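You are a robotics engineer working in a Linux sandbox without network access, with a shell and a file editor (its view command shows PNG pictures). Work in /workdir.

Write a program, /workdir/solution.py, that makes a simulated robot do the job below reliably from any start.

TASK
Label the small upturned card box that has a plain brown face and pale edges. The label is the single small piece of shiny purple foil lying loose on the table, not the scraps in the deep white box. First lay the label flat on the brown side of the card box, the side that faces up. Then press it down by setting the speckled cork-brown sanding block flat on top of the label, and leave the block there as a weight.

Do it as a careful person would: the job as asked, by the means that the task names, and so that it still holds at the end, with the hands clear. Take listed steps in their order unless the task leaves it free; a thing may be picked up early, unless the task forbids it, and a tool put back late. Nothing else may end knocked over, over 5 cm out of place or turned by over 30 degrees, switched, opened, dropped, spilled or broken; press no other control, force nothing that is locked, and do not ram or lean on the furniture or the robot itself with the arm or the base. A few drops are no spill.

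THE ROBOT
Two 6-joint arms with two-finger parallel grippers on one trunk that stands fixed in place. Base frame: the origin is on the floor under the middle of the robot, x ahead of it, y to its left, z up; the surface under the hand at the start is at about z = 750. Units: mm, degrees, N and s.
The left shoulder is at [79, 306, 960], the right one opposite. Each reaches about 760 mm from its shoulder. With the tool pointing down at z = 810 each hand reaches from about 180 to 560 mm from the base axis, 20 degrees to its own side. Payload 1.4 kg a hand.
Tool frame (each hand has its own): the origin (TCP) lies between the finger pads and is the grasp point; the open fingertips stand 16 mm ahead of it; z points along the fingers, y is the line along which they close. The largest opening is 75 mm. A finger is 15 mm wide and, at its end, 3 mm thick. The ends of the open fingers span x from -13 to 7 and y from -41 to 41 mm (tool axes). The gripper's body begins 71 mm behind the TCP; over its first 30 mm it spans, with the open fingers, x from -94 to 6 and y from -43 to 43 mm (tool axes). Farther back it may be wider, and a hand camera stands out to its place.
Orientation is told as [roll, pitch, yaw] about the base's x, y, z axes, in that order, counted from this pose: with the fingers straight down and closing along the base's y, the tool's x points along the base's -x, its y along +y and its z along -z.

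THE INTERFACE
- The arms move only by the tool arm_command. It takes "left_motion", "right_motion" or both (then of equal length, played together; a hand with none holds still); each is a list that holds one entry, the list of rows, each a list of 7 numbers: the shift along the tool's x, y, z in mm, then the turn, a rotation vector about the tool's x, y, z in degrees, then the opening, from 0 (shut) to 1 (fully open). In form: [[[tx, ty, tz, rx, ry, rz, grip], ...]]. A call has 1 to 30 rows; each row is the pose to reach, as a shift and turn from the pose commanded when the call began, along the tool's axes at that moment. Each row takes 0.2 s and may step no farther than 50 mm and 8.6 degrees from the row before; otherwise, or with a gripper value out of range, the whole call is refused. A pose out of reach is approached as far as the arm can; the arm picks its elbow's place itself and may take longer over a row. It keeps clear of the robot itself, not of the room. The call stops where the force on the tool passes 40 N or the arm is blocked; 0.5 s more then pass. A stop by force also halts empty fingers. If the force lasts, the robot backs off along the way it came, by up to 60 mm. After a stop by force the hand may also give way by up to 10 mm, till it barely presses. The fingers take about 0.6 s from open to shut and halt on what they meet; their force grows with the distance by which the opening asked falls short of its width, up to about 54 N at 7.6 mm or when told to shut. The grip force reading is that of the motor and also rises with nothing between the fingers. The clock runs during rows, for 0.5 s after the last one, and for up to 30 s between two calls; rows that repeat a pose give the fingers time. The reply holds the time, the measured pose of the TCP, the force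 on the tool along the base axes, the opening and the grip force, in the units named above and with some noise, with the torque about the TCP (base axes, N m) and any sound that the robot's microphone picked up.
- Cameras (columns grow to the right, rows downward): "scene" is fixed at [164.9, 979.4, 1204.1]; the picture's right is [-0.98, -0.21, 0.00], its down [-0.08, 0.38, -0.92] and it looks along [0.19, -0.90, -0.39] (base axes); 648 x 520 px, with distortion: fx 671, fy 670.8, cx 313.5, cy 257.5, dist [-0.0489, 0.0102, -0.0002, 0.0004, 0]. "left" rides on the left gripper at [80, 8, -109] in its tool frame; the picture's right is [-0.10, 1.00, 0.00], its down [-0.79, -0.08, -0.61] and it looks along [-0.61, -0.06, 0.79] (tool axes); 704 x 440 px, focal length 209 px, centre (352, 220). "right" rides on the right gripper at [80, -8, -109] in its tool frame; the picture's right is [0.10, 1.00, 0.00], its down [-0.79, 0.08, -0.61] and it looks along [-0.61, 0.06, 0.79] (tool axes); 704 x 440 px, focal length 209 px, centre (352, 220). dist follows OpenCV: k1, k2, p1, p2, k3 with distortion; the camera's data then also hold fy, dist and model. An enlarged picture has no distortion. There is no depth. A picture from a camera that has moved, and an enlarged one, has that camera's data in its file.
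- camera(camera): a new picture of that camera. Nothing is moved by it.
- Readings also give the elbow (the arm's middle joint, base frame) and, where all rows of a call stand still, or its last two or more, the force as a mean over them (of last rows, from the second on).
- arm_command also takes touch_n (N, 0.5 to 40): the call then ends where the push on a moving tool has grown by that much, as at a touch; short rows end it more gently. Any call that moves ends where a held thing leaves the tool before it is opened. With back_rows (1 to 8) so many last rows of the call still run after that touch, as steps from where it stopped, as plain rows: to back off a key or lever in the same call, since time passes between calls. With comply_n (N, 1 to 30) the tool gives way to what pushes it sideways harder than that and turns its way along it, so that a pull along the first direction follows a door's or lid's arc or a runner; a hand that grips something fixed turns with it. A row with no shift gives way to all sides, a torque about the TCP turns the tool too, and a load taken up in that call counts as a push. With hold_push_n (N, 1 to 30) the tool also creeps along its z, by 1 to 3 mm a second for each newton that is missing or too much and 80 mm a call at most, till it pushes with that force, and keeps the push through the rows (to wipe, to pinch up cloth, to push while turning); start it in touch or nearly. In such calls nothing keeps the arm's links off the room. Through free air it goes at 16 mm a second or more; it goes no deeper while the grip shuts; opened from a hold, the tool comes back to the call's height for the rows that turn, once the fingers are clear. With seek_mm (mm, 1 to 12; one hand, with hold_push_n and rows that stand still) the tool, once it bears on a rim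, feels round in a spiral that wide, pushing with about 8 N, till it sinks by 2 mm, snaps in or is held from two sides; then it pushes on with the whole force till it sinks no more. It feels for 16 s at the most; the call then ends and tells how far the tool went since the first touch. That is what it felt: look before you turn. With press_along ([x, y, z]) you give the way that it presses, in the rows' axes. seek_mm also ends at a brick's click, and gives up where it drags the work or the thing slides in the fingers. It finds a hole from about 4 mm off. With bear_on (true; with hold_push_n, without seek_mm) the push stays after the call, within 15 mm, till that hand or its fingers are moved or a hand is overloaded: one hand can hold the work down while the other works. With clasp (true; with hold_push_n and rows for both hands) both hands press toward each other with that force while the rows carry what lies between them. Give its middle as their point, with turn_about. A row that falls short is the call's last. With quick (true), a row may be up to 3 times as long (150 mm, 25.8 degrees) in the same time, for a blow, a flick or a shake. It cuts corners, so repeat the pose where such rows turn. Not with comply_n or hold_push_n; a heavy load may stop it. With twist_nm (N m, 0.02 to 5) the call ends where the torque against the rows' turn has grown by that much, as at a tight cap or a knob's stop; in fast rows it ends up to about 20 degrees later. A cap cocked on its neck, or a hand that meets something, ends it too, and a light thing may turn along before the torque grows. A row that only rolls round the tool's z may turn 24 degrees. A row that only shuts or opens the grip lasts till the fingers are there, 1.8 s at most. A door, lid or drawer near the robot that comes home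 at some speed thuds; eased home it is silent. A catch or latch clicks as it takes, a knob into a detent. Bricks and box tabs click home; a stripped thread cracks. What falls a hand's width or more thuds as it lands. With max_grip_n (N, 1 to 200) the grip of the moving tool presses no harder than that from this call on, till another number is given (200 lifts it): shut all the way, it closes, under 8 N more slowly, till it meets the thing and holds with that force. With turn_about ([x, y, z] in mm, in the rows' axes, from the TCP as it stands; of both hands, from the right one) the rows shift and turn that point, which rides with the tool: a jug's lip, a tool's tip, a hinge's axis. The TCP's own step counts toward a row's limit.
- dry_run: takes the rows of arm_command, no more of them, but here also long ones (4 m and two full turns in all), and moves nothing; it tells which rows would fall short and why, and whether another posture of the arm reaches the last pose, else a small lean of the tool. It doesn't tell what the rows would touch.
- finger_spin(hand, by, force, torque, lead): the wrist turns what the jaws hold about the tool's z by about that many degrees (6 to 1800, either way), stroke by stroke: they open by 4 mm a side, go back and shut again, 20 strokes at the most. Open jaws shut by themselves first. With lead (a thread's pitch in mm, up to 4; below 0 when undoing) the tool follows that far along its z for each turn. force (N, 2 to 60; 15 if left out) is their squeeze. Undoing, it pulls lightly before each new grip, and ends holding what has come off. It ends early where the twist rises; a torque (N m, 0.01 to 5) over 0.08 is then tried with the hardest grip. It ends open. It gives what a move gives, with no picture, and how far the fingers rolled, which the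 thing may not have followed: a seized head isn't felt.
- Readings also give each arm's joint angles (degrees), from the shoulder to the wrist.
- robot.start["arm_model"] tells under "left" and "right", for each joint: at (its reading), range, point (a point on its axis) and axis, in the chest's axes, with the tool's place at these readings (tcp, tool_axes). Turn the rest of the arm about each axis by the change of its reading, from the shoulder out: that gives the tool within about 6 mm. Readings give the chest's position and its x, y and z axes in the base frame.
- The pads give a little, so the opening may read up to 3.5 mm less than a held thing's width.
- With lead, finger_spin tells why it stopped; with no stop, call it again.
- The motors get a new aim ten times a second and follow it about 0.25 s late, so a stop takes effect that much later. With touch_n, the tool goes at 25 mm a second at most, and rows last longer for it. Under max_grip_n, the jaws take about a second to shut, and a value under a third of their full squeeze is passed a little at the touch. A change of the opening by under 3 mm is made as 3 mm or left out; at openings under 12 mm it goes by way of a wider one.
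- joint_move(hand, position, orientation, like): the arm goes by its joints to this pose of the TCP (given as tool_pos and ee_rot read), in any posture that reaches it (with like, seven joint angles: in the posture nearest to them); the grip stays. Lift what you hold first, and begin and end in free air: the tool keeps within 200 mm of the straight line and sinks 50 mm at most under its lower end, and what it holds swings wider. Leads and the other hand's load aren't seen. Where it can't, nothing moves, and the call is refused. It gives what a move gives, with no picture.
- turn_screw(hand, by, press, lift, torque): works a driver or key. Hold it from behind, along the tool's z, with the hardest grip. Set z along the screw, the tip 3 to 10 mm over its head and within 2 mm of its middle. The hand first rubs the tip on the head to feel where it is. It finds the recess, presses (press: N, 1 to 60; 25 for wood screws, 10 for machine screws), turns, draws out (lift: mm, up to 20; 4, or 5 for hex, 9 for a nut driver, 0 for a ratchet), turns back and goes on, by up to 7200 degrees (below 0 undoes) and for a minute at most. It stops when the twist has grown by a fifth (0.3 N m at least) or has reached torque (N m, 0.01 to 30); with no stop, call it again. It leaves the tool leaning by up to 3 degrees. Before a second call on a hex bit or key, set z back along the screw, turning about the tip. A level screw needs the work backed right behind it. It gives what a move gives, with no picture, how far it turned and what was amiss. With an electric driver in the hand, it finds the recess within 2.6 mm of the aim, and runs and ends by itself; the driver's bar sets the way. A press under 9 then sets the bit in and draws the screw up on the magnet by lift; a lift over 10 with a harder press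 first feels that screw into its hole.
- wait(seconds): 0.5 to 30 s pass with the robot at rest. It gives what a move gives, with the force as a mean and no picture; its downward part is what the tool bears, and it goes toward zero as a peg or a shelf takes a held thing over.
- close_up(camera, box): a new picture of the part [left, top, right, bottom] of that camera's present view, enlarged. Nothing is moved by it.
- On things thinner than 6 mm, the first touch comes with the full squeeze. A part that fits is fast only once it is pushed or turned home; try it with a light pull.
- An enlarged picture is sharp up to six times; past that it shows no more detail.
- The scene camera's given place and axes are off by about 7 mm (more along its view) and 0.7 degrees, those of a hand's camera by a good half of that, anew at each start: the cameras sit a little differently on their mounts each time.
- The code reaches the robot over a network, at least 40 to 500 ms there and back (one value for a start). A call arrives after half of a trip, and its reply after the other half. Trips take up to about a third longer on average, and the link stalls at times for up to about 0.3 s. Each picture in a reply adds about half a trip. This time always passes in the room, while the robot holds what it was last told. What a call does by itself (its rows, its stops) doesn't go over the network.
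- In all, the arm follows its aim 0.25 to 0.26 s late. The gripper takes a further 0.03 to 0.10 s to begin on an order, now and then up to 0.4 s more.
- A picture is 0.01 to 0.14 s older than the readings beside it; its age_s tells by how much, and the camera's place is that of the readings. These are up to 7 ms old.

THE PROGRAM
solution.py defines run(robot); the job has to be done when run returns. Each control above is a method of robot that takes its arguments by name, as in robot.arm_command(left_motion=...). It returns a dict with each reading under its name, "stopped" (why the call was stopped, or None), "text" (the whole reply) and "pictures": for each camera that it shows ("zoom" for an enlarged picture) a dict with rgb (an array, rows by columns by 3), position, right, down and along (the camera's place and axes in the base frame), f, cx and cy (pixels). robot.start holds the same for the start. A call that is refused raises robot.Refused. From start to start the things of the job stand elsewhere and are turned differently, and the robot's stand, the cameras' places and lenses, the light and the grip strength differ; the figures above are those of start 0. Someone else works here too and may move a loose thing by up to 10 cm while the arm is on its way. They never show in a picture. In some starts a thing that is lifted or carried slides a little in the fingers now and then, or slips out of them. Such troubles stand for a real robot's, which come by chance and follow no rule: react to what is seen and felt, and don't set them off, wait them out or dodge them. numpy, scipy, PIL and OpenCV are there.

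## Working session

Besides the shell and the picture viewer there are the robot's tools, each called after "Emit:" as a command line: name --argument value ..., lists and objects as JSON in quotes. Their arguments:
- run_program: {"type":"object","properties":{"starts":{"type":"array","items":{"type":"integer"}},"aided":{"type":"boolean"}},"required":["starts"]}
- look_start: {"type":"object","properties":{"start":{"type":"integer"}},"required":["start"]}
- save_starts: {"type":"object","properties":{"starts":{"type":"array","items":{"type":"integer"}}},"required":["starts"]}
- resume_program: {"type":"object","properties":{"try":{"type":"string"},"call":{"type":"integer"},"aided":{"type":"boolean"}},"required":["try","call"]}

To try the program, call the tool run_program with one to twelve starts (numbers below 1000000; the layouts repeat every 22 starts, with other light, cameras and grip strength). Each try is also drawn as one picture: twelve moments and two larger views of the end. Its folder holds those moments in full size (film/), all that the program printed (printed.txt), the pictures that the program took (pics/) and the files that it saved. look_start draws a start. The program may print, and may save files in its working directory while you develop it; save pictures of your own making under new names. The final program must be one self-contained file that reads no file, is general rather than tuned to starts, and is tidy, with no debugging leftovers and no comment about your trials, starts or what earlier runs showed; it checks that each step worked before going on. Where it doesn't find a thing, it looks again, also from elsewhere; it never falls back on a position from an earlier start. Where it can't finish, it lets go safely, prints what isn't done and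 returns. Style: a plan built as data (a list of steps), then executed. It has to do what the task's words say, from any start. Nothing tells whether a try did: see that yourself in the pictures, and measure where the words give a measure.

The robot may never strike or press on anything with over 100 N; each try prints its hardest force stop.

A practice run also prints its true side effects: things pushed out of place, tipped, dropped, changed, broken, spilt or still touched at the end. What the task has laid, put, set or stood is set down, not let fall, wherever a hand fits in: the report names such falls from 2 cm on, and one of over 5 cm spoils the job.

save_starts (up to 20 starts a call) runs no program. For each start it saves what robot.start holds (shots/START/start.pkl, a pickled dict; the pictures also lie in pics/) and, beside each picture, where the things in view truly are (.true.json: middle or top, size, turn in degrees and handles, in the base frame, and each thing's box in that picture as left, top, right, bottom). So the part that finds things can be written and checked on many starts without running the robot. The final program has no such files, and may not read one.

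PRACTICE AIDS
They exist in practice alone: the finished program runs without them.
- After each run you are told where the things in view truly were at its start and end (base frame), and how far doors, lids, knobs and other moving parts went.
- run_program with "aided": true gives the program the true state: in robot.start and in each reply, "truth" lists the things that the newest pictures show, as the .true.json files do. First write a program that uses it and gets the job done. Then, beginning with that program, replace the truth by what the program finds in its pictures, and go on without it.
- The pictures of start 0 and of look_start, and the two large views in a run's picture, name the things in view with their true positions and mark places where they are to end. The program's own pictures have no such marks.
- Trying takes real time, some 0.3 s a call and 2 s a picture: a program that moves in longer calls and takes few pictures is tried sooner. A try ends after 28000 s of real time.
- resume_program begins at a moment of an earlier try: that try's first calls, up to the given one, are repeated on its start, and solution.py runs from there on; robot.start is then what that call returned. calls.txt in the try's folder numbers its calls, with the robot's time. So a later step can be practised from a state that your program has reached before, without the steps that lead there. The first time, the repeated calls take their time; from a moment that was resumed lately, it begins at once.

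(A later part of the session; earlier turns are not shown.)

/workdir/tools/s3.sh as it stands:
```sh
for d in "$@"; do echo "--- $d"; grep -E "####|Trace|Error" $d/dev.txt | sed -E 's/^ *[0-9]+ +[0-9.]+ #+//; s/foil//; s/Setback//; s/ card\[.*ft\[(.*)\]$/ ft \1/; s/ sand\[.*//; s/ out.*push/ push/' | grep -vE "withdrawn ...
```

```bash
cd /workdir && cp -r src src_v8 && sh tools/s3.sh runs/069* | grep -E "^---|SHUT|END|!!!|RESYNC"; grep -h "withdrawn sand" runs/069_start2[257][028]/dev.txt | cut -c1-90
```

```text
--- runs/069_start216
 SHUT w1.2 [330, 209, 754] L48/67 W41/42 y34 z[16, 0, 4, 14] o1.00
 END t128 [384, 446, 819] L68/69 W50/48 y66 z[0, 0, 0, 0] o1.00 ft 819.0, 849.0
--- runs/069_start217
 SHUT w1.1 [383, 160, 759] L53/66 W48/41 y37 z[11, 7, 0, 6] o0.98
 END t143 [406, 423, 819] L47/67 W50/40 y46 z[0, 0, 0, 0] o1.00 ft 819.0, 849.0
--- runs/069_start218
 SHUT w1.5 [329, 312, 753] L52/69 W49/38 y30 z[0, 4, 7, 1] o0.95
 END t126 [312, 499, 819] L54/70 W49/39 y30 z[0, 0, 0, 0] o1.00 ft 819.0, 849.0
--- runs/069_start228
 SHUT w1.0 [420, 200, 756] L67/55 W43/48 y30 z[1, 0, 18, 17] o1.00
 END t192 [430, 332, 819] L70/57 W45/50 y90 z[0, 0, 0, 0] o1.00 ft 819.0, 849.0
--- runs/069_start250
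 SHUT w1.1 [420, 201, 754] L68/56 W43/47 y31 z[3, 0, 12, 12] o1.00
 END t199 [434, 328, 819] L70/58 W44/50 y90 z[0, 0, 0, 0] o1.00 ft 819.0, 849.0
--- runs/069_start272
 SHUT w1.0 [420, 198, 755] L69/54 W42/48 y29 z[0, 3, 10, 0] o1.00
 END t184 [438, 329, 819] L70/65 W47/50 y93 z[0, 0, 0, 0] o1.00 ft 819.0, 849.0
 35  68.0 ####   withdrawn sand[402.0, 40.0, 765.0] y141.0 ft[750.0, 780.0]
106 183.5 ####   withdrawn sand[425.0, 328.0, 834.0] y91.0 ft[819.0, 849.0]
 35  71.1 ####   withdrawn sand[407.0, 73.0, 765.0] y146.0 ft[750.0, 780.0]
103 190.1 ####   withdrawn sand[429.0, 328.0, 834.0] y93.0 ft[819.0, 849.0]
 38  66.9 ####   withdrawn sand[402.0, 74.0, 765.0] y144.0 ft[750.0, 780.0]
109 176.2 ####   withdrawn sand[433.0, 325.0, 834.0] y91.0 ft[819.0, 849.0]
```

Emit:
run_program --starts '[219,220,221,222,223,224,225,226,227,229,230,231]' --aided true

```text
start 219: the program ran to its end; ended at 138 s after 78 calls; force stops 0; side effects: none; picture: runs/070_start219/film.png
truly, at the start (base frame, mm): offcut of foil middle [375.0, 155.0, 754.0], its own corners [[333.0, 161.0, 761.0], [356.0, 119.0, 754.0], [417.0, 150.0, 756.0], [392.0, 191.0, 760.0]], 100% lying open; upturned card box middle [429.0, 419.0, 784.0], turned 81.0 degrees; sanding block middle [446.0, 11.0, 765.0], turned 165.0 degrees; free end of the tape middle [333.0, -228.0, 828.0], slid to 0.0 (shut 0.0, open 45.0); tape roll middle [417.0, -226.0, 808.0], turned to 0.0 degrees (shut 0.0, open 360.0); wooden pot middle [490.0, 138.0, 758.0], turned -50.0 degrees; wooden box middle [369.0, 580.0, 846.0], turned 159.0 degrees; red tape dispenser middle [405.0, -226.0, 798.0], turned -89.0 degrees; swivel lid middle [548.0, 293.0, 780.0], turned to 128.7 degrees (shut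 0.0, open 135.0); swivel lid middle [373.0, 596.0, 851.0], turned to -0.0 degrees (shut 0.0, open 135.0); swivel lid middle [306.0, 612.0, 810.0], turned to -0.0 degrees (shut 0.0, open 135.0); wooden pot middle [548.0, 228.0, 761.0], turned -80.0 degrees; wooden box middle [550.0, 205.0, 763.0], turned -86.0 degrees; wooden box middle [307.0, 628.0, 809.0], turned 169.0 degrees; wooden pot lid middle [607.0, -38.0, 782.0], turned -108.0 degrees; small patterned box middle [382.0, -297.0, 758.0], turned -92.0 degrees
truly, at the end (base frame, mm): upturned card box middle [386.0, 334.0, 784.0], turned 86.0 degrees; sanding block middle [389.0, 323.0, 834.0], turned -174.0 degrees; free end of the tape middle [333.0, -228.0, 828.0], slid to 0.0 (shut 0.0, open 45.0); red gift box lid middle [386.0, -416.0, 783.0], turned -93.0 degrees; small patterned box middle [382.0, -297.0, 758.0], turned -92.0 degrees; tape roll middle [417.0, -226.0, 808.0], turned to 0.0 degrees (shut 0.0, open 360.0); wooden box middle [369.0, 580.0, 846.0], turned 159.0 degrees; red tape dispenser middle [405.0, -226.0, 798.0], turned -89.0 degrees; swivel lid middle [373.0, 596.0, 851.0], turned to -0.0 degrees (shut 0.0, open 135.0); lattice lid middle [415.0, -618.0, 784.0], turned to -0.0 degrees (shut 0.0, open 100.0); lattice incense box middle [415.0, -618.0, 765.0], turned -5.0 degrees; swivel lid middle [548.0, 293.0, 780.0], turned to 128.7 degrees (shut 0.0, open 135.0); wooden box middle [410.0, 627.0, 823.0], turned -70.0 degrees; swivel lid middle [497.0, 606.0, 866.0], turned to -0.0 degrees (shut 0.0, open 135.0); wooden pot middle [490.0, 138.0, 758.0], turned -50.0 degrees; wooden box middle [497.0, 606.0, 849.0], turned -157.0 degrees
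truly, parts that move: free end of the tape slides from 0 (shut) to 45 (open) mm: 0 at the start, 0 to 0 on the way, 0 at the end; tape roll turns from 0 (shut) to 360 (open) degrees: 0 at the start, 0 to 0 on the way, 0 at the end; swivel lid turns from 0 (shut) to 135 (open) degrees: 128.7 at the start, 128.7 to 128.7 on the way, 128.7 at the end; swivel lid turns from 0 (shut) to 135 (open) degrees: -0 at the start, -0 to -0 on the way, -0 at the end; swivel lid turns from 0 (shut) to 135 (open) degrees: -0 at the start, -0 to -0 on the way, -0 at the end; swivel lid turns from 0 (shut) to 135 (open) degrees: 0 at the start, 0 to 0 on the way, 0 at the end; swivel lid turns from 0 (shut) to 135 (open) degrees: -0 at the start, -0 to -0 on the way, -0 at the end; swivel lid turns from 0 (shut) to 135 (open) degrees: 0 at the start, 0 to 0 on the way, 0 at the end
Done: the label lies on the box, under the sanding block.

start 220: the program ran to its end; ended at 130 s after 74 calls; force stops 0; side effects: none; picture: runs/070_start220/film.png
truly, at the start (base frame, mm): offcut of foil middle [325.0, 205.0, 754.0], its own corners [[283.0, 211.0, 761.0], [306.0, 169.0, 754.0], [367.0, 200.0, 756.0], [342.0, 241.0, 760.0]], 100% lying open; upturned card box middle [425.0, 447.0, 784.0], turned -60.0 degrees; sanding block middle [284.0, 40.0, 765.0], turned -77.0 degrees; free end of the tape middle [283.0, -178.0, 828.0], slid to 0.0 (shut 0.0, open 45.0); tape roll middle [367.0, -176.0, 808.0], turned to 0.0 degrees (shut 0.0, open 360.0); red tape dispenser middle [355.0, -176.0, 798.0], turned -89.0 degrees; swivel lid middle [498.0, 343.0, 780.0], turned to 128.7 degrees (shut 0.0, open 135.0); wooden pot middle [440.0, 188.0, 758.0], turned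 -50.0 degrees; wooden box middle [319.0, 630.0, 846.0], turned 159.0 degrees; wooden pot middle [498.0, 278.0, 761.0], turned -80.0 degrees; swivel lid middle [323.0, 646.0, 851.0], turned to -0.0 degrees (shut 0.0, open 135.0); wooden box middle [500.0, 255.0, 763.0], turned -86.0 degrees; small patterned box middle [332.0, -247.0, 758.0], turned -92.0 degrees; swivel lid middle [447.0, 656.0, 866.0], turned to -0.0 degrees (shut 0.0, open 135.0); wooden pot middle [552.0, -77.0, 780.0], turned -95.0 degrees; swivel lid middle [256.0, 662.0, 810.0], turned to -0.0 degrees (shut 0.0, open 135.0)
truly, at the end (base frame, mm): upturned card box middle [375.0, 473.0, 784.0], turned -62.0 degrees; sanding block middle [377.0, 467.0, 834.0], turned 34.0 degrees; red gift box lid middle [336.0, -366.0, 783.0], turned -93.0 degrees; free end of the tape middle [283.0, -178.0, 828.0], slid to 0.0 (shut 0.0, open 45.0); small patterned box middle [332.0, -247.0, 758.0], turned -92.0 degrees; offcut of foil middle [511.0, -316.0, 933.0], its own corners [[472.0, -277.0, 920.0], [499.0, -371.0, 932.0], [552.0, -355.0, 946.0], [526.0, -263.0, 927.0]], 100% lying open; tape roll middle [367.0, -176.0, 808.0], turned to 0.0 degrees (shut 0.0, open 360.0); lattice lid middle [365.0, -568.0, 784.0], turned to -0.0 degrees (shut 0.0, open 100.0); red tape dispenser middle [355.0, -176.0, 798.0], turned -89.0 degrees; lattice incense box middle [365.0, -568.0, 765.0], turned -5.0 degrees; swivel lid middle [498.0, 343.0, 780.0], turned to 128.7 degrees (shut 0.0, open 135.0); ball of spoilt foil middle [549.0, -352.0, 910.0], turned -27.0 degrees; offcut of foil middle [553.0, -385.0, 932.0], its own corners [[503.0, -369.0, 933.0], [519.0, -421.0, 938.0], [603.0, -399.0, 938.0], [587.0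, -348.0, 932.0]], 100% lying open; wooden box middle [319.0, 630.0, 846.0], turned 159.0 degrees; wooden pot middle [440.0, 188.0, 758.0], turned -50.0 degrees; wooden pot middle [498.0, 278.0, 761.0], turned -80.0 degrees
truly, parts that move: free end of the tape slides from 0 (shut) to 45 (open) mm: 0 at the start, 0 to 0 on the way, 0 at the end; tape roll turns from 0 (shut) to 360 (open) degrees: 0 at the start, 0 to 0 on the way, 0 at the end; swivel lid turns from 0 (shut) to 135 (open) degrees: 128.7 at the start, 128.7 to 128.7 on the way, 128.7 at the end; swivel lid turns from 0 (shut) to 135 (open) degrees: -0 at the start, -0 to -0 on the way, -0 at the end; swivel lid turns from 0 (shut) to 135 (open) degrees: -0 at the start, -0 to -0 on the way, -0 at the end; swivel lid turns from 0 (shut) to 135 (open) degrees: -0 at the start, -0 to -0 on the way, -0 at the end; lattice lid turns from 0 (shut) to 100 (open) degrees: -0 at the start, -0 to -0 on the way, -0 at the end; swivel lid turns from 0 (shut) to 135 (open) degrees: 128.7 at the start, 128.7 to 128.7 on the way, 128.7 at the end
Done: the label lies on the box, under the sanding block.

start 221: the program ran to its end; ended at 219 s after 114 calls; force stops 0; side effects: none; picture: runs/070_start221/film.png
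truly, at the start (base frame, mm): offcut of foil middle [325.0, -45.0, 754.0], its own corners [[283.0, -39.0, 761.0], [306.0, -81.0, 754.0], [367.0, -50.0, 756.0], [342.0, -9.0, 760.0]], 100% lying open; upturned card box middle [336.0, 166.0, 784.0], turned 174.0 degrees; sanding block middle [395.0, -168.0, 765.0], turned 115.0 degrees; swivel lid middle [497.0, 93.0, 780.0], turned to 128.7 degrees (shut 0.0, open 135.0); wooden pot middle [498.0, 28.0, 761.0], turned -80.0 degrees; wooden pot middle [440.0, -62.0, 758.0], turned -50.0 degrees; wooden box middle [500.0, 5.0, 763.0], turned -86.0 degrees; wooden box middle [319.0, 380.0, 846.0], turned 159.0 degrees; swivel lid middle [323.0, 396.0, 851.0], turned to -0.0 degrees (shut 0.0, open 135.0); swivel lid middle [447.0, 406.0, 866.0], turned to -0.0 degrees (shut 0.0, open 135.0); free end of the tape middle [283.0, -428.0, 828.0], slid to 0.0 (shut 0.0, open 45.0); wooden box middle [447.0, 406.0, 849.0], turned -157.0 degrees; wooden box middle [360.0, 427.0, 823.0], turned -70.0 degrees; wooden pot lid middle [557.0, -238.0, 782.0], turned -108.0 degrees; tape roll middle [367.0, -426.0, 808.0], turned to 0.0 degrees (shut 0.0, open 360.0); wooden pot middle [555.0, -259.0, 779.0], turned -115.0 degrees
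truly, at the end (base frame, mm): upturned card box middle [336.0, 166.0, 784.0], turned 174.0 degrees; sanding block middle [335.0, 166.0, 834.0], turned 94.0 degrees; free end of the tape middle [283.0, -428.0, 828.0], slid to 0.0 (shut 0.0, open 45.0); tape roll middle [367.0, -426.0, 808.0], turned to 0.0 degrees (shut 0.0, open 360.0); red tape dispenser middle [355.0, -426.0, 798.0], turned -89.0 degrees; small patterned box middle [332.0, -497.0, 758.0], turned -92.0 degrees; red gift box lid middle [336.0, -616.0, 783.0], turned -93.0 degrees; offcut of foil middle [511.0, -566.0, 933.0], its own corners [[472.0, -527.0, 920.0], [499.0, -621.0, 932.0], [552.0, -605.0, 946.0], [526.0, -513.0, 927.0]], 100% lying open; wooden pot middle [552.0, -327.0, 780.0], turned -95.0 degrees; big cardboard carton middle [482.0, 563.0, 825.0], turned -90.0 degrees; ribbon reel middle [533.0, -518.0, 774.0], turned -90.0 degrees; wooden pot lid middle [553.0, -292.0, 774.0], turned -87.0 degrees; ball of spoilt foil middle [548.0, -602.0, 910.0], turned -27.0 degrees; ball of spoilt foil middle [516.0, -643.0, 910.0], turned 67.0 degrees; wooden pot middle [555.0, -259.0, 779.0], turned -115.0 degrees; wooden pot middle [581.0, -390.0, 779.0], turned -83.0 degrees
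truly, parts that move: swivel lid turns from 0 (shut) to 135 (open) degrees: 128.7 at the start, 128.7 to 128.7 on the way, 128.7 at the end; swivel lid turns from 0 (shut) to 135 (open) degrees: -0 at the start, -0 to -0 on the way, -0 at the end; swivel lid turns from 0 (shut) to 135 (open) degrees: -0 at the start, -0 to -0 on the way, -0 at the end; free end of the tape slides from 0 (shut) to 45 (open) mm: 0 at the start, 0 to 0 on the way, 0 at the end; tape roll turns from 0 (shut) to 360 (open) degrees: 0 at the start, 0 to 0 on the way, 0 at the end; swivel lid turns from 0 (shut) to 135 (open) degrees: 0 at the start, 0 to 0 on the way, 0 at the end; swivel lid turns from 0 (shut) to 135 (open) degrees: 128.7 at the start, -0 to 128.7 on the way, 128.7 at the end; swivel lid turns from 0 (shut) to 135 (open) degrees: -0 at the start, -0 to -0 on the way, -0 at the end
Done: the label lies on the box, under the sanding block.

start 222: the program ran to its end; ended at 194 s after 116 calls; force stops 0; side effects: none; picture: runs/070_start222/film.png
truly, at the start (base frame, mm): offcut of foil middle [375.0, 155.0, 754.0], its own corners [[333.0, 161.0, 761.0], [356.0, 119.0, 754.0], [417.0, 150.0, 756.0], [392.0, 191.0, 760.0]], 100% lying open; upturned card box middle [433.0, 331.0, 784.0], turned 101.0 degrees; sanding block middle [450.0, -41.0, 765.0], turned -135.0 degrees; free end of the tape middle [333.0, -228.0, 828.0], slid to 0.0 (shut 0.0, open 45.0); tape roll middle [417.0, -226.0, 808.0], turned to 0.0 degrees (shut 0.0, open 360.0); wooden pot middle [490.0, 138.0, 758.0], turned -50.0 degrees; red tape dispenser middle [405.0, -226.0, 798.0], turned -89.0 degrees; swivel lid middle [548.0, 293.0, 780.0], turned to 128.7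 degrees (shut 0.0, open 135.0); wooden pot middle [548.0, 228.0, 761.0], turned -80.0 degrees; wooden box middle [550.0, 205.0, 763.0], turned -86.0 degrees; wooden box middle [369.0, 580.0, 846.0], turned 159.0 degrees; swivel lid middle [373.0, 596.0, 851.0], turned to -0.0 degrees (shut 0.0, open 135.0); small patterned box middle [382.0, -297.0, 758.0], turned -92.0 degrees; swivel lid middle [306.0, 612.0, 810.0], turned to -0.0 degrees (shut 0.0, open 135.0); wooden pot lid middle [607.0, -38.0, 782.0], turned -108.0 degrees; wooden pot middle [599.0, -34.0, 762.0], turned 8.0 degrees
truly, at the end (base frame, mm): upturned card box middle [433.0, 331.0, 784.0], turned 101.0 degrees; sanding block middle [437.0, 322.0, 834.0], turned -165.0 degrees; free end of the tape middle [333.0, -228.0, 828.0], slid to 0.0 (shut 0.0, open 45.0); red gift box lid middle [386.0, -416.0, 783.0], turned -93.0 degrees; small patterned box middle [382.0, -297.0, 758.0], turned -92.0 degrees; tape roll middle [417.0, -226.0, 808.0], turned to 0.0 degrees (shut 0.0, open 360.0); wooden box middle [369.0, 580.0, 846.0], turned 159.0 degrees; ball of spoilt foil middle [526.0, -341.0, 903.0], turned -58.0 degrees; red tape dispenser middle [405.0, -226.0, 798.0], turned -89.0 degrees; swivel lid middle [373.0, 596.0, 851.0], turned to -0.0 degrees (shut 0.0, open 135.0); pressed wad of spoilt foil middle [526.0, -341.0, 871.0], turned 46.0 degrees; swivel lid middle [306.0, 612.0, 810.0], turned to -0.0 degrees (shut 0.0, open 135.0); ball of spoilt foil middle [549.0, -306.0, 910.0], turned 98.0 degrees; offcut of foil middle [561.0, -366.0, 933.0], its own corners [[522.0, -327.0, 920.0], [549.0, -421.0, 932.0], [602.0, -405.0, 946.0], [576.0, -313.0, 927.0]], 100% lying open;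 wooden box middle [307.0, 628.0, 809.0], turned 169.0 degrees; ball of spoilt foil middle [570.0, -353.0, 911.0], turned -168.0 degrees
truly, parts that move: free end of the tape slides from 0 (shut) to 45 (open) mm: 0 at the start, 0 to 0 on the way, 0 at the end; tape roll turns from 0 (shut) to 360 (open) degrees: 0 at the start, 0 to 0 on the way, 0 at the end; swivel lid turns from 0 (shut) to 135 (open) degrees: 128.7 at the start, 128.7 to 128.7 on the way, 128.7 at the end; swivel lid turns from 0 (shut) to 135 (open) degrees: -0 at the start, -0 to -0 on the way, -0 at the end; swivel lid turns from 0 (shut) to 135 (open) degrees: -0 at the start, -0 to -0 on the way, -0 at the end; swivel lid turns from 0 (shut) to 135 (open) degrees: 128.7 at the start, -0 to 128.7 on the way, 128.7 at the end; swivel lid turns from 0 (shut) to 135 (open) degrees: -0 at the start, -0 to -0 on the way, -0 at the end; swivel lid turns from 0 (shut) to 135 (open) degrees: 0 at the start, 0 to 0 on the way, 0 at the end
Done: the label lies on the box, under the sanding block.

start 223: the program ran to its end; ended at 214 s after 114 calls; force stops 0; side effects: none; picture: runs/070_start223/film.png
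truly, at the start (base frame, mm): offcut of foil middle [425.0, 105.0, 754.0], its own corners [[383.0, 111.0, 761.0], [406.0, 69.0, 754.0], [467.0, 100.0, 756.0], [442.0, 141.0, 760.0]], 100% lying open; upturned card box middle [443.0, 364.0, 784.0], turned 34.0 degrees; sanding block middle [474.0, -93.0, 765.0], turned -74.0 degrees; wooden box middle [419.0, 530.0, 846.0], turned 159.0 degrees; swivel lid middle [423.0, 546.0, 851.0], turned to -0.0 degrees (shut 0.0, open 135.0); swivel lid middle [598.0, 243.0, 780.0], turned to 128.7 degrees (shut 0.0, open 135.0); swivel lid middle [356.0, 562.0, 810.0], turned to -0.0 degrees (shut 0.0, open 135.0); free end of the tape middle [383.0, -278.0, 828.0], slid to 0.0 (shut 0.0, open 45.0); wooden box middle [357.0, 578.0, 809.0], turned 169.0 degrees; wooden box middle [460.0, 577.0, 823.0], turned -70.0 degrees; wooden pot middle [598.0, 178.0, 761.0], turned -80.0 degrees; swivel lid middle [547.0, 556.0, 866.0], turned to -0.0 degrees (shut 0.0, open 135.0); wooden box middle [547.0, 556.0, 849.0], turned -157.0 degrees; wooden box middle [600.0, 155.0, 763.0], turned -86.0 degrees; swivel lid middle [358.0, 596.0, 809.0], turned to 0.0 degrees (shut 0.0, open 135.0); wooden pot middle [540.0, 88.0, 758.0], turned -50.0 degrees
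truly, at the end (base frame, mm): upturned card box middle [443.0, 364.0, 784.0], turned 34.0 degrees; sanding block middle [445.0, 365.0, 834.0], turned -49.0 degrees; red gift box lid middle [436.0, -466.0, 783.0], turned -93.0 degrees; small patterned box middle [432.0, -347.0, 758.0], turned -92.0 degrees; wooden box middle [419.0, 530.0, 846.0], turned 159.0 degrees; swivel lid middle [356.0, 562.0, 810.0], turned to -0.0 degrees (shut 0.0, open 135.0); swivel lid middle [423.0, 546.0, 851.0], turned to -0.0 degrees (shut 0.0, open 135.0); tape roll middle [467.0, -276.0, 808.0], turned to 0.0 degrees (shut 0.0, open 360.0); red tape dispenser middle [455.0, -276.0, 798.0], turned -89.0 degrees; wooden box middle [357.0, 578.0, 809.0], turned 169.0 degrees; swivel lid middle [390.0, 621.0, 827.0], turned to -0.0 degrees (shut 0.0, open 135.0); wooden box middle [460.0, 577.0, 823.0], turned -70.0 degrees; wooden box middle [406.0, 623.0, 827.0], turned -82.0 degrees; swivel lid middle [411.0, 664.0, 881.0], turned to 0.0 degrees (shut 0.0, open 135.0); offcut of foil middle [611.0, -416.0, 933.0], its own corners [[572.0, -377.0, 920.0], [599.0, -471.0, 932.0], [652.0, -455.0, 946.0], [626.0, -363.0, 927.0]], 100% lying open; swivel lid middle [547.0, 556.0, 866.0], turned to -0.0 degrees (shut 0.0, open 135.0)
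truly, parts that move: swivel lid turns from 0 (shut) to 135 (open) degrees: -0 at the start, -0 to -0 on the way, -0 at the end; swivel lid turns from 0 (shut) to 135 (open) degrees: 128.7 at the start, 128.7 to 128.7 on the way, 128.7 at the end; swivel lid turns from 0 (shut) to 135 (open) degrees: -0 at the start, -0 to -0 on the way, -0 at the end; free end of the tape slides from 0 (shut) to 45 (open) mm: 0 at the start, 0 to 0 on the way, 0 at the end; swivel lid turns from 0 (shut) to 135 (open) degrees: -0 at the start, -0 to -0 on the way, -0 at the end; swivel lid turns from 0 (shut) to 135 (open) degrees: 0 at the start, 0 to 0 on the way, 0 at the end; tape roll turns from 0 (shut) to 360 (open) degrees: 0 at the start, 0 to 0 on the way, 0 at the end; swivel lid turns from 0 (shut) to 135 (open) degrees: -0 at the start, -0 to -0 on the way, -0 at the end
Done: the label lies on the box, under the sanding block.

start 224: the program ran to its end; ended at 142 s after 90 calls; force stops 0; side effects: none; picture: runs/070_start224/film.png
truly, at the start (base frame, mm): offcut of foil middle [325.0, 5.0, 754.0], its own corners [[283.0, 11.0, 761.0], [306.0, -31.0, 754.0], [367.0, 0.0, 756.0], [342.0, 41.0, 760.0]], 100% lying open; upturned card box middle [363.0, 238.0, 784.0], turned 142.0 degrees; sanding block middle [276.0, -87.0, 765.0], turned -80.0 degrees; swivel lid middle [497.0, 143.0, 780.0], turned to 128.7 degrees (shut 0.0, open 135.0); wooden pot middle [498.0, 78.0, 761.0], turned -80.0 degrees; wooden box middle [500.0, 55.0, 763.0], turned -86.0 degrees; wooden box middle [319.0, 430.0, 846.0], turned 159.0 degrees; swivel lid middle [323.0, 446.0, 851.0], turned to -0.0 degrees (shut 0.0, open 135.0); swivel lid middle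 [447.0, 456.0, 866.0], turned to -0.0 degrees (shut 0.0, open 135.0); wooden box middle [447.0, 456.0, 849.0], turned -157.0 degrees; wooden pot middle [440.0, -12.0, 758.0], turned -50.0 degrees; swivel lid middle [538.0, 432.0, 833.0], turned to 0.0 degrees (shut 0.0, open 135.0); wooden box middle [360.0, 477.0, 823.0], turned -70.0 degrees; wooden box middle [538.0, 432.0, 816.0], turned 178.0 degrees; swivel lid middle [436.0, 490.0, 833.0], turned to -0.0 degrees (shut 0.0, open 135.0); wooden box middle [436.0, 490.0, 816.0], turned 14.0 degrees
truly, at the end (base frame, mm): upturned card box middle [432.0, 218.0, 784.0], turned 143.0 degrees; sanding block middle [428.0, 212.0, 834.0], turned 58.0 degrees; free end of the tape middle [283.0, -378.0, 828.0], slid to 0.0 (shut 0.0, open 45.0); wooden box middle [319.0, 430.0, 846.0], turned 159.0 degrees; swivel lid middle [323.0, 446.0, 851.0], turned to -0.0 degrees (shut 0.0, open 135.0); swivel lid middle [256.0, 462.0, 810.0], turned to -0.0 degrees (shut 0.0, open 135.0); tape roll middle [367.0, -376.0, 808.0], turned to 0.0 degrees (shut 0.0, open 360.0); wooden box middle [257.0, 478.0, 809.0], turned 169.0 degrees; swivel lid middle [258.0, 496.0, 809.0], turned to 0.0 degrees (shut 0.0, open 135.0); red tape dispenser middle [355.0, -376.0, 798.0], turned -89.0 degrees; wooden box middle [360.0, 477.0, 823.0], turned -70.0 degrees; swivel lid middle [290.0, 521.0, 827.0], turned to -0.0 degrees (shut 0.0, open 135.0); wooden box middle [259.0, 512.0, 809.0], turned 173.0 degrees; small patterned box middle [332.0, -447.0, 758.0], turned -92.0 degrees; wooden box middle [306.0, 523.0, 827.0], turned -82.0 degrees; swivel lid middle [311.0, 564.0, 881.0], turned to 0.0 degrees (shut 0.0, open 135.0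)
truly, parts that move: swivel lid turns from 0 (shut) to 135 (open) degrees: 128.7 at the start, 128.7 to 128.7 on the way, 128.7 at the end; swivel lid turns from 0 (shut) to 135 (open) degrees: -0 at the start, -0 to -0 on the way, -0 at the end; swivel lid turns from 0 (shut) to 135 (open) degrees: -0 at the start, -0 to -0 on the way, -0 at the end; swivel lid turns from 0 (shut) to 135 (open) degrees: 0 at the start, 0 to 0 on the way, 0 at the end; swivel lid turns from 0 (shut) to 135 (open) degrees: -0 at the start, -0 to -0 on the way, -0 at the end; free end of the tape slides from 0 (shut) to 45 (open) mm: 0 at the start, 0 to 0 on the way, 0 at the end; tape roll turns from 0 (shut) to 360 (open) degrees: 0 at the start, 0 to 0 on the way, 0 at the end; swivel lid turns from 0 (shut) to 135 (open) degrees: 128.7 at the start, 128.7 to 128.7 on the way, 128.7 at the end
Done: the label lies on the box, under the sanding block.

start 225: the program ran to its end; ended at 170 s after 103 calls; force stops 0; side effects: none; picture: runs/070_start225/film.png
truly, at the start (base frame, mm): offcut of foil middle [275.0, 5.0, 754.0], its own corners [[233.0, 11.0, 761.0], [256.0, -31.0, 754.0], [317.0, 0.0, 756.0], [292.0, 41.0, 760.0]], 100% lying open; upturned card box middle [261.0, 242.0, 784.0], turned -111.0 degrees; sanding block middle [366.0, -82.0, 765.0], turned 2.0 degrees; wooden pot middle [390.0, -12.0, 758.0], turned -50.0 degrees; wooden pot lid middle [507.0, -188.0, 782.0], turned -108.0 degrees; wooden box middle [450.0, 55.0, 763.0], turned -86.0 degrees; wooden pot middle [536.0, -200.0, 783.0], turned 123.0 degrees; swivel lid middle [447.0, 143.0, 780.0], turned to 128.7 degrees (shut 0.0, open 135.0); wooden pot middle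 [535.0, -186.0, 762.0], turned 165.0 degrees; wooden pot middle [448.0, 78.0, 761.0], turned -80.0 degrees; wooden pot lid middle [534.0, -227.0, 774.0], turned -86.0 degrees; tape roll middle [317.0, -376.0, 808.0], turned to 0.0 degrees (shut 0.0, open 360.0); wooden pot lid middle [571.0, -190.0, 783.0], turned -85.0 degrees; free end of the tape middle [233.0, -378.0, 828.0], slid to 0.0 (shut 0.0, open 45.0); wooden pot lid middle [533.0, -264.0, 776.0], turned -90.0 degrees; wooden pot middle [532.0, -256.0, 762.0], turned -149.0 degrees
truly, at the end (base frame, mm): upturned card box middle [261.0, 242.0, 784.0], turned -111.0 degrees; sanding block middle [263.0, 241.0, 834.0], turned -12.0 degrees; free end of the tape middle [233.0, -378.0, 828.0], slid to 0.0 (shut 0.0, open 45.0); wooden box middle [269.0, 430.0, 846.0], turned 159.0 degrees; swivel lid middle [273.0, 446.0, 851.0], turned to -0.0 degrees (shut 0.0, open 135.0); tape roll middle [317.0, -376.0, 808.0], turned to 0.0 degrees (shut 0.0, open 360.0); wooden box middle [310.0, 477.0, 823.0], turned -70.0 degrees; red tape dispenser middle [305.0, -376.0, 798.0], turned -89.0 degrees; swivel lid middle [397.0, 456.0, 866.0], turned to -0.0 degrees (shut 0.0, open 135.0); wooden box middle [397.0, 456.0, 849.0], turned -157.0 degrees; small patterned box middle [282.0, -447.0, 758.0], turned -92.0 degrees; wooden box middle [256.0, 523.0, 827.0], turned -82.0 degrees; swivel lid middle [375.0, 520.0, 865.0], turned to -0.0 degrees (shut 0.0, open 135.0); swivel lid middle [386.0, 490.0, 833.0], turned to -0.0 degrees (shut 0.0, open 135.0); wooden box middle [376.0, 515.0, 849.0], turned -158.0 degrees; wooden box middle [386.0, 490.0, 816.0], turned 14.0 degrees
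truly, parts that move: swivel lid turns from 0 (shut) to 135 (open) degrees: 128.7 at the start, 128.7 to 128.7 on the way, 128.7 at the end; tape roll turns from 0 (shut) to 360 (open) degrees: 0 at the start, 0 to 0 on the way, 0 at the end; free end of the tape slides from 0 (shut) to 45 (open) mm: 0 at the start, 0 to 0 on the way, 0 at the end; swivel lid turns from 0 (shut) to 135 (open) degrees: -0 at the start, -0 to -0 on the way, -0 at the end; swivel lid turns from 0 (shut) to 135 (open) degrees: 128.7 at the start, 128.7 to 128.7 on the way, 128.7 at the end; swivel lid turns from 0 (shut) to 135 (open) degrees: -0 at the start, -0 to -0 on the way, -0 at the end; swivel lid turns from 0 (shut) to 135 (open) degrees: 0 at the start, 0 to 0 on the way, 0 at the end; swivel lid turns from 0 (shut) to 135 (open) degrees: 0 at the start, 0 to 0 on the way, 0 at the end
pick up the block: the sanding block has gone from under the hand
Done: the label lies on the box, under the sanding block.

start 226: the program ran to its end; ended at 178 s after 114 calls; force stops 0; side effects: none; picture: runs/070_start226/film.png
truly, at the start (base frame, mm): offcut of foil middle [375.0, 55.0, 754.0], its own corners [[333.0, 61.0, 761.0], [356.0, 19.0, 754.0], [417.0, 50.0, 756.0], [392.0, 91.0, 760.0]], 100% lying open; upturned card box middle [331.0, 193.0, 784.0], turned -100.0 degrees; sanding block middle [356.0, -131.0, 765.0], turned -11.0 degrees; wooden box middle [369.0, 480.0, 846.0], turned 159.0 degrees; swivel lid middle [547.0, 193.0, 780.0], turned to 128.7 degrees (shut 0.0, open 135.0); swivel lid middle [373.0, 496.0, 851.0], turned to -0.0 degrees (shut 0.0, open 135.0); free end of the tape middle [333.0, -328.0, 828.0], slid to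 0.0 (shut 0.0, open 45.0); wooden pot middle [548.0, 128.0, 761.0], turned -80.0 degrees; swivel lid middle [306.0, 512.0, 810.0], turned to -0.0 degrees (shut 0.0, open 135.0); wooden pot middle [490.0, 38.0, 758.0], turned -50.0 degrees; wooden box middle [550.0, 105.0, 763.0], turned -86.0 degrees; tape roll middle [417.0, -326.0, 808.0], turned to 0.0 degrees (shut 0.0, open 360.0); swivel lid middle [497.0, 506.0, 866.0], turned to -0.0 degrees (shut 0.0, open 135.0); wooden box middle [307.0, 528.0, 809.0], turned 169.0 degrees; wooden box middle [410.0, 527.0, 823.0], turned -70.0 degrees; wooden box middle [497.0, 506.0, 849.0], turned -157.0 degrees
truly, at the end (base frame, mm): upturned card box middle [331.0, 193.0, 784.0], turned -100.0 degrees; sanding block middle [332.0, 194.0, 834.0], turned -2.0 degrees; free end of the tape middle [333.0, -328.0, 828.0], slid to 0.0 (shut 0.0, open 45.0); wooden box middle [369.0, 480.0, 846.0], turned 159.0 degrees; swivel lid middle [373.0, 496.0, 851.0], turned to -0.0 degrees (shut 0.0, open 135.0); tape roll middle [417.0, -326.0, 808.0], turned to 0.0 degrees (shut 0.0, open 360.0); small patterned box middle [382.0, -397.0, 758.0], turned -92.0 degrees; red tape dispenser middle [405.0, -326.0, 798.0], turned -88.0 degrees; red gift box lid middle [386.0, -516.0, 783.0], turned -93.0 degrees; wooden box middle [410.0, 527.0, 823.0], turned -70.0 degrees; swivel lid middle [497.0, 506.0, 866.0], turned to -0.0 degrees (shut 0.0, open 135.0); wooden box middle [497.0, 506.0, 849.0], turned -157.0 degrees; swivel lid middle [486.0, 540.0, 833.0], turned to -0.0 degrees (shut 0.0, open 135.0); swivel lid middle [475.0, 570.0, 865.0], turned to -0.0 degrees (shut 0.0, open 135.0); wooden box middle [476.0, 566.0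, 849.0], turned -158.0 degrees; swivel lid middle [547.0, 193.0, 780.0], turned to 128.7 degrees (shut 0.0, open 135.0)
truly, parts that move: swivel lid turns from 0 (shut) to 135 (open) degrees: 128.7 at the start, 128.7 to 128.7 on the way, 128.7 at the end; swivel lid turns from 0 (shut) to 135 (open) degrees: -0 at the start, -0 to -0 on the way, -0 at the end; free end of the tape slides from 0 (shut) to 45 (open) mm: 0 at the start, 0 to 0 on the way, 0 at the end; swivel lid turns from 0 (shut) to 135 (open) degrees: -0 at the start, -0 to -0 on the way, -0 at the end; tape roll turns from 0 (shut) to 360 (open) degrees: 0 at the start, 0 to 0 on the way, 0 at the end; swivel lid turns from 0 (shut) to 135 (open) degrees: -0 at the start, -0 to -0 on the way, -0 at the end; swivel lid turns from 0 (shut) to 135 (open) degrees: 128.7 at the start, 128.7 to 128.7 on the way, 128.7 at the end; swivel lid turns from 0 (shut) to 135 (open) degrees: -0 at the start, -0 to -0 on the way, -0 at the end
Done: the label lies on the box, under the sanding block.

start 227: the program ran to its end; ended at 123 s after 74 calls; force stops 0; side effects: none; picture: runs/070_start227/film.png
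truly, at the start (base frame, mm): offcut of foil middle [325.0, 205.0, 754.0], its own corners [[283.0, 211.0, 761.0], [306.0, 169.0, 754.0], [367.0, 200.0, 756.0], [342.0, 241.0, 760.0]], 100% lying open; upturned card box middle [301.0, 296.0, 784.0], turned -75.0 degrees; sanding block middle [433.0, 61.0, 765.0], turned -20.0 degrees; free end of the tape middle [283.0, -178.0, 828.0], slid to 0.0 (shut 0.0, open 45.0); tape roll middle [367.0, -176.0, 808.0], turned to 0.0 degrees (shut 0.0, open 360.0); red tape dispenser middle [355.0, -176.0, 798.0], turned -89.0 degrees; wooden box middle [319.0, 630.0, 846.0], turned 159.0 degrees; wooden pot middle [440.0, 188.0, 758.0], turned -50.0 degrees; swivel lid middle [498.0, 343.0, 780.0], turned to 128.7 degrees (shut 0.0, open 135.0); swivel lid middle [323.0, 646.0, 851.0], turned to -0.0 degrees (shut 0.0, open 135.0); wooden pot lid middle [557.0, 12.0, 782.0], turned -108.0 degrees; wooden pot middle [555.0, -9.0, 779.0], turned -115.0 degrees; wooden pot middle [498.0, 278.0, 761.0], turned -80.0 degrees; wooden pot lid middle [553.0, -42.0, 774.0], turned -87.0 degrees; small patterned box middle [332.0, -247.0, 758.0], turned -92.0 degrees; swivel lid middle [256.0, 662.0, 810.0], turned to -0.0 degrees (shut 0.0, open 135.0)
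truly, at the end (base frame, mm): upturned card box middle [301.0, 296.0, 784.0], turned -75.0 degrees; sanding block middle [302.0, 298.0, 834.0], turned 29.0 degrees; red gift box lid middle [336.0, -366.0, 783.0], turned -93.0 degrees; red gift box middle [336.0, -366.0, 770.0], turned -93.0 degrees; free end of the tape middle [283.0, -178.0, 828.0], slid to 0.0 (shut 0.0, open 45.0); small patterned box middle [332.0, -247.0, 758.0], turned -92.0 degrees; tape roll middle [367.0, -176.0, 808.0], turned to 0.0 degrees (shut 0.0, open 360.0); lattice lid middle [365.0, -568.0, 784.0], turned to -0.0 degrees (shut 0.0, open 100.0); red tape dispenser middle [355.0, -176.0, 798.0], turned -89.0 degrees; lattice incense box middle [365.0, -568.0, 765.0], turned -5.0 degrees; swivel lid middle [498.0, 343.0, 780.0], turned to 128.7 degrees (shut 0.0, open 135.0); wooden box middle [319.0, 630.0, 846.0], turned 159.0 degrees; wooden pot middle [440.0, 188.0, 758.0], turned -50.0 degrees; wooden pot middle [498.0, 278.0, 761.0], turned -80.0 degrees; wooden box middle [500.0, 255.0, 763.0], turned -86.0 degrees; swivel lid middle [323.0, 646.0, 851.0], turned to -0.0 degrees (shut 0.0, open 135.0)
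truly, parts that move: free end of the tape slides from 0 (shut) to 45 (open) mm: 0 at the start, 0 to 0 on the way, 0 at the end; tape roll turns from 0 (shut) to 360 (open) degrees: 0 at the start, 0 to 0 on the way, 0 at the end; swivel lid turns from 0 (shut) to 135 (open) degrees: 128.7 at the start, 128.7 to 128.7 on the way, 128.7 at the end; swivel lid turns from 0 (shut) to 135 (open) degrees: -0 at the start, -0 to -0 on the way, -0 at the end; swivel lid turns from 0 (shut) to 135 (open) degrees: -0 at the start, -0 to -0 on the way, -0 at the end; lattice lid turns from 0 (shut) to 100 (open) degrees: -0 at the start, -0 to -0 on the way, -0 at the end; swivel lid turns from 0 (shut) to 135 (open) degrees: 128.7 at the start, 128.7 to 128.7 on the way, 128.7 at the end
Done: the label lies on the box, under the sanding block.

start 229: the program ran to its end; ended at 134 s after 81 calls; force stops 0; side effects: none; picture: runs/070_start229/film.png
truly, at the start (base frame, mm): offcut of foil middle [325.0, 205.0, 754.0], its own corners [[283.0, 211.0, 761.0], [306.0, 169.0, 754.0], [367.0, 200.0, 756.0], [342.0, 241.0, 760.0]], 100% lying open; upturned card box middle [356.0, 365.0, 784.0], turned 0.0 degrees; sanding block middle [440.0, 97.0, 765.0], turned 10.0 degrees; free end of the tape middle [283.0, -178.0, 828.0], slid to 0.0 (shut 0.0, open 45.0); wooden box middle [319.0, 630.0, 846.0], turned 159.0 degrees; swivel lid middle [323.0, 646.0, 851.0], turned to -0.0 degrees (shut 0.0, open 135.0); tape roll middle [367.0, -176.0, 808.0], turned to 0.0 degrees (shut 0.0, open 360.0); red tape dispenser middle [355.0, -176.0, 798.0], turned -89.0 degrees; swivel lid middle [498.0, 343.0, 780.0], turned to 128.7 degrees (shut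 0.0, open 135.0); wooden pot middle [440.0, 188.0, 758.0], turned -50.0 degrees; swivel lid middle [256.0, 662.0, 810.0], turned to -0.0 degrees (shut 0.0, open 135.0); swivel lid middle [447.0, 656.0, 866.0], turned to -0.0 degrees (shut 0.0, open 135.0); wooden box middle [360.0, 677.0, 823.0], turned -70.0 degrees; wooden box middle [447.0, 656.0, 849.0], turned -157.0 degrees; wooden box middle [257.0, 678.0, 809.0], turned 169.0 degrees; wooden pot middle [498.0, 278.0, 761.0], turned -80.0 degrees
truly, at the end (base frame, mm): upturned card box middle [356.0, 365.0, 784.0], turned 0.0 degrees; sanding block middle [354.0, 362.0, 834.0], turned -84.0 degrees; red gift box lid middle [336.0, -366.0, 783.0], turned -93.0 degrees; free end of the tape middle [283.0, -178.0, 828.0], slid to 0.0 (shut 0.0, open 45.0); small patterned box middle [332.0, -247.0, 758.0], turned -92.0 degrees; lattice lid middle [365.0, -568.0, 784.0], turned to -0.0 degrees (shut 0.0, open 100.0); tape roll middle [367.0, -176.0, 808.0], turned to 0.0 degrees (shut 0.0, open 360.0); ball of spoilt foil middle [499.0, -256.0, 910.0], turned 98.0 degrees; lattice incense box middle [365.0, -568.0, 765.0], turned -5.0 degrees; red tape dispenser middle [355.0, -176.0, 798.0], turned -89.0 degrees; swivel lid middle [498.0, 343.0, 780.0], turned to 128.7 degrees (shut 0.0, open 135.0); offcut of foil middle [553.0, -385.0, 932.0], its own corners [[503.0, -369.0, 933.0], [519.0, -421.0, 938.0], [603.0, -399.0, 938.0], [587.0, -348.0, 932.0]], 100% lying open; wooden box middle [319.0, 630.0, 846.0], turned 159.0 degrees; wooden pot middle [440.0, 188.0, 758.0], turned -50.0 degrees; wooden pot middle [498.0, 278.0, 761.0], turned -80.0 degrees; swivel lid middle [323.0, 646.0, 851.0], turned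 to -0.0 degrees (shut 0.0, open 135.0)
truly, parts that move: free end of the tape slides from 0 (shut) to 45 (open) mm: 0 at the start, 0 to 0 on the way, 0 at the end; swivel lid turns from 0 (shut) to 135 (open) degrees: -0 at the start, -0 to -0 on the way, -0 at the end; tape roll turns from 0 (shut) to 360 (open) degrees: 0 at the start, 0 to 0 on the way, 0 at the end; swivel lid turns from 0 (shut) to 135 (open) degrees: 128.7 at the start, 128.7 to 128.7 on the way, 128.7 at the end; swivel lid turns from 0 (shut) to 135 (open) degrees: -0 at the start, -0 to -0 on the way, -0 at the end; swivel lid turns from 0 (shut) to 135 (open) degrees: -0 at the start, -0 to -0 on the way, -0 at the end; lattice lid turns from 0 (shut) to 100 (open) degrees: -0 at the start, -0 to -0 on the way, -0 at the end; swivel lid turns from 0 (shut) to 135 (open) degrees: 128.7 at the start, 128.7 to 128.7 on the way, 128.7 at the end
pick up the block: the sanding block has gone from under the hand
Done: the label lies on the box, under the sanding block.

start 230: the program ran to its end; ended at 138 s after 77 calls; force stops 0; side effects: none; picture: runs/070_start230/film.png
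truly, at the start (base frame, mm): offcut of foil middle [325.0, 205.0, 754.0], its own corners [[283.0, 211.0, 761.0], [306.0, 169.0, 754.0], [367.0, 200.0, 756.0], [342.0, 241.0, 760.0]], 100% lying open; upturned card box middle [387.0, 345.0, 784.0], turned -107.0 degrees; sanding block middle [343.0, 82.0, 765.0], turned 80.0 degrees; free end of the tape middle [283.0, -178.0, 828.0], slid to 0.0 (shut 0.0, open 45.0); swivel lid middle [498.0, 343.0, 780.0], turned to 128.7 degrees (shut 0.0, open 135.0); wooden pot middle [440.0, 188.0, 758.0], turned -50.0 degrees; wooden pot middle [498.0, 278.0, 761.0], turned -80.0 degrees; wooden box middle [500.0, 255.0, 763.0], turned -86.0 degrees; tape roll middle [367.0, -176.0, 808.0], turned to 0.0 degrees (shut 0.0, open 360.0); red tape dispenser middle [355.0, -176.0, 798.0], turned -89.0 degrees; wooden box middle [319.0, 630.0, 846.0], turned 159.0 degrees; wooden pot lid middle [557.0, 12.0, 782.0], turned -108.0 degrees; wooden pot middle [549.0, 16.0, 762.0], turned 8.0 degrees; wooden pot middle [555.0, -9.0, 779.0], turned -115.0 degrees; swivel lid middle [323.0, 646.0, 851.0], turned to -0.0 degrees (shut 0.0, open 135.0); small patterned box middle [332.0, -247.0, 758.0], turned -92.0 degrees
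truly, at the end (base frame, mm): upturned card box middle [387.0, 345.0, 784.0], turned -107.0 degrees; sanding block middle [394.0, 346.0, 834.0], turned 171.0 degrees; red gift box lid middle [336.0, -366.0, 783.0], turned -93.0 degrees; free end of the tape middle [283.0, -178.0, 828.0], slid to 0.0 (shut 0.0, open 45.0); small patterned box middle [332.0, -247.0, 758.0], turned -92.0 degrees; offcut of foil middle [511.0, -316.0, 933.0], its own corners [[472.0, -277.0, 920.0], [499.0, -371.0, 932.0], [552.0, -355.0, 946.0], [526.0, -263.0, 927.0]], 100% lying open; lattice lid middle [365.0, -568.0, 784.0], turned to -0.0 degrees (shut 0.0, open 100.0); tape roll middle [367.0, -176.0, 808.0], turned to 0.0 degrees (shut 0.0, open 360.0); ball of spoilt foil middle [499.0, -256.0, 910.0], turned 98.0 degrees; lattice incense box middle [365.0, -568.0, 765.0], turned -5.0 degrees; swivel lid middle [498.0, 343.0, 780.0], turned to 128.7 degrees (shut 0.0, open 135.0); red tape dispenser middle [355.0, -176.0, 798.0], turned -89.0 degrees; wooden box middle [319.0, 630.0, 846.0], turned 159.0 degrees; wooden pot middle [440.0, 188.0, 758.0], turned -50.0 degrees; wooden pot middle [498.0, 278.0, 761.0], turned -80.0 degrees; wooden box middle [500.0, 255.0, 763.0], turned -86.0 degrees
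truly, parts that move: free end of the tape slides from 0 (shut) to 45 (open) mm: 0 at the start, 0 to 0 on the way, 0 at the end; swivel lid turns from 0 (shut) to 135 (open) degrees: 128.7 at the start, 128.7 to 128.7 on the way, 128.7 at the end; tape roll turns from 0 (shut) to 360 (open) degrees: 0 at the start, 0 to 0 on the way, 0 at the end; swivel lid turns from 0 (shut) to 135 (open) degrees: -0 at the start, -0 to -0 on the way, -0 at the end; swivel lid turns from 0 (shut) to 135 (open) degrees: 128.7 at the start, 128.7 to 128.7 on the way, 128.7 at the end; lattice lid turns from 0 (shut) to 100 (open) degrees: -0 at the start, -0 to -0 on the way, -0 at the end
Done: the label lies on the box, under the sanding block.

start 231: the program ran to its end; ended at 192 s after 109 calls; force stops 0; side effects: none; picture: runs/070_start231/film.png
truly, at the start (base frame, mm): offcut of foil middle [375.0, 55.0, 754.0], its own corners [[333.0, 61.0, 761.0], [356.0, 19.0, 754.0], [417.0, 50.0, 756.0], [392.0, 91.0, 760.0]], 100% lying open; upturned card box middle [323.0, 273.0, 784.0], turned -3.0 degrees; sanding block middle [416.0, -98.0, 765.0], turned -73.0 degrees; wooden pot middle [490.0, 38.0, 758.0], turned -50.0 degrees; free end of the tape middle [333.0, -328.0, 828.0], slid to 0.0 (shut 0.0, open 45.0); tape roll middle [417.0, -326.0, 808.0], turned to 0.0 degrees (shut 0.0, open 360.0); red tape dispenser middle [405.0, -326.0, 798.0], turned -89.0 degrees; wooden box middle [550.0, 105.0, 763.0], turned -86.0 degrees; wooden pot middle [548.0, 128.0, 761.0], turned -80.0 degrees; wooden box middle [369.0, 480.0, 846.0], turned 159.0 degrees; wooden pot middle [636.0, -150.0, 783.0], turned 123.0 degrees; swivel lid middle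 [547.0, 193.0, 780.0], turned to 128.7 degrees (shut 0.0, open 135.0); wooden pot lid middle [634.0, -177.0, 774.0], turned -86.0 degrees; swivel lid middle [373.0, 496.0, 851.0], turned to -0.0 degrees (shut 0.0, open 135.0); small patterned box middle [382.0, -397.0, 758.0], turned -92.0 degrees; wooden pot lid middle [633.0, -214.0, 776.0], turned -90.0 degrees
truly, at the end (base frame, mm): upturned card box middle [323.0, 273.0, 784.0], turned -3.0 degrees; sanding block middle [331.0, 271.0, 834.0], turned -86.0 degrees; free end of the tape middle [333.0, -328.0, 828.0], slid to 0.0 (shut 0.0, open 45.0); wooden box middle [369.0, 480.0, 846.0], turned 159.0 degrees; swivel lid middle [306.0, 512.0, 810.0], turned to -0.0 degrees (shut 0.0, open 135.0); tape roll middle [417.0, -326.0, 808.0], turned to 0.0 degrees (shut 0.0, open 360.0); wooden box middle [307.0, 528.0, 809.0], turned 169.0 degrees; small patterned box middle [382.0, -397.0, 758.0], turned -92.0 degrees; red tape dispenser middle [405.0, -326.0, 798.0], turned -89.0 degrees; red gift box lid middle [386.0, -516.0, 783.0], turned -93.0 degrees; offcut of foil middle [561.0, -466.0, 933.0], its own corners [[522.0, -427.0, 920.0], [549.0, -521.0, 932.0], [602.0, -505.0, 946.0], [576.0, -413.0, 927.0]], 100% lying open; swivel lid middle [547.0, 193.0, 780.0], turned to 128.7 degrees (shut 0.0, open 135.0); ribbon reel middle [583.0, -418.0, 774.0], turned -90.0 degrees; offcut of foil middle [603.0, -535.0, 932.0], its own corners [[553.0, -519.0, 933.0], [569.0, -571.0, 938.0], [653.0, -549.0, 938.0], [637.0, -498.0, 932.0]], 100% lying open; ribbon reel middle [588.0, -511.0, 774.0], turned -70.0 degrees; wooden pot middle [548.0, 128.0, 761.0], turned -80.0 degrees
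truly, parts that move: free end of the tape slides from 0 (shut) to 45 (open) mm: 0 at the start, 0 to 0 on the way, 0 at the end; tape roll turns from 0 (shut) to 360 (open) degrees: 0 at the start, 0 to 0 on the way, 0 at the end; swivel lid turns from 0 (shut) to 135 (open) degrees: 128.7 at the start, 128.7 to 128.7 on the way, 128.7 at the end; swivel lid turns from 0 (shut) to 135 (open) degrees: -0 at the start, -0 to -0 on the way, -0 at the end; swivel lid turns from 0 (shut) to 135 (open) degrees: 128.7 at the start, 128.7 to 128.7 on the way, 128.7 at the end; swivel lid turns from 0 (shut) to 135 (open) degrees: -0 at the start, -0 to -0 on the way, -0 at the end; swivel lid turns from 0 (shut) to 135 (open) degrees: -0 at the start, -0 to -0 on the way, -0 at the end; swivel lid turns from 0 (shut) to 135 (open) degrees: 0 at the start, 0 to 0 on the way, 0 at the end
Done: the label lies on the box, under the sanding block.
```

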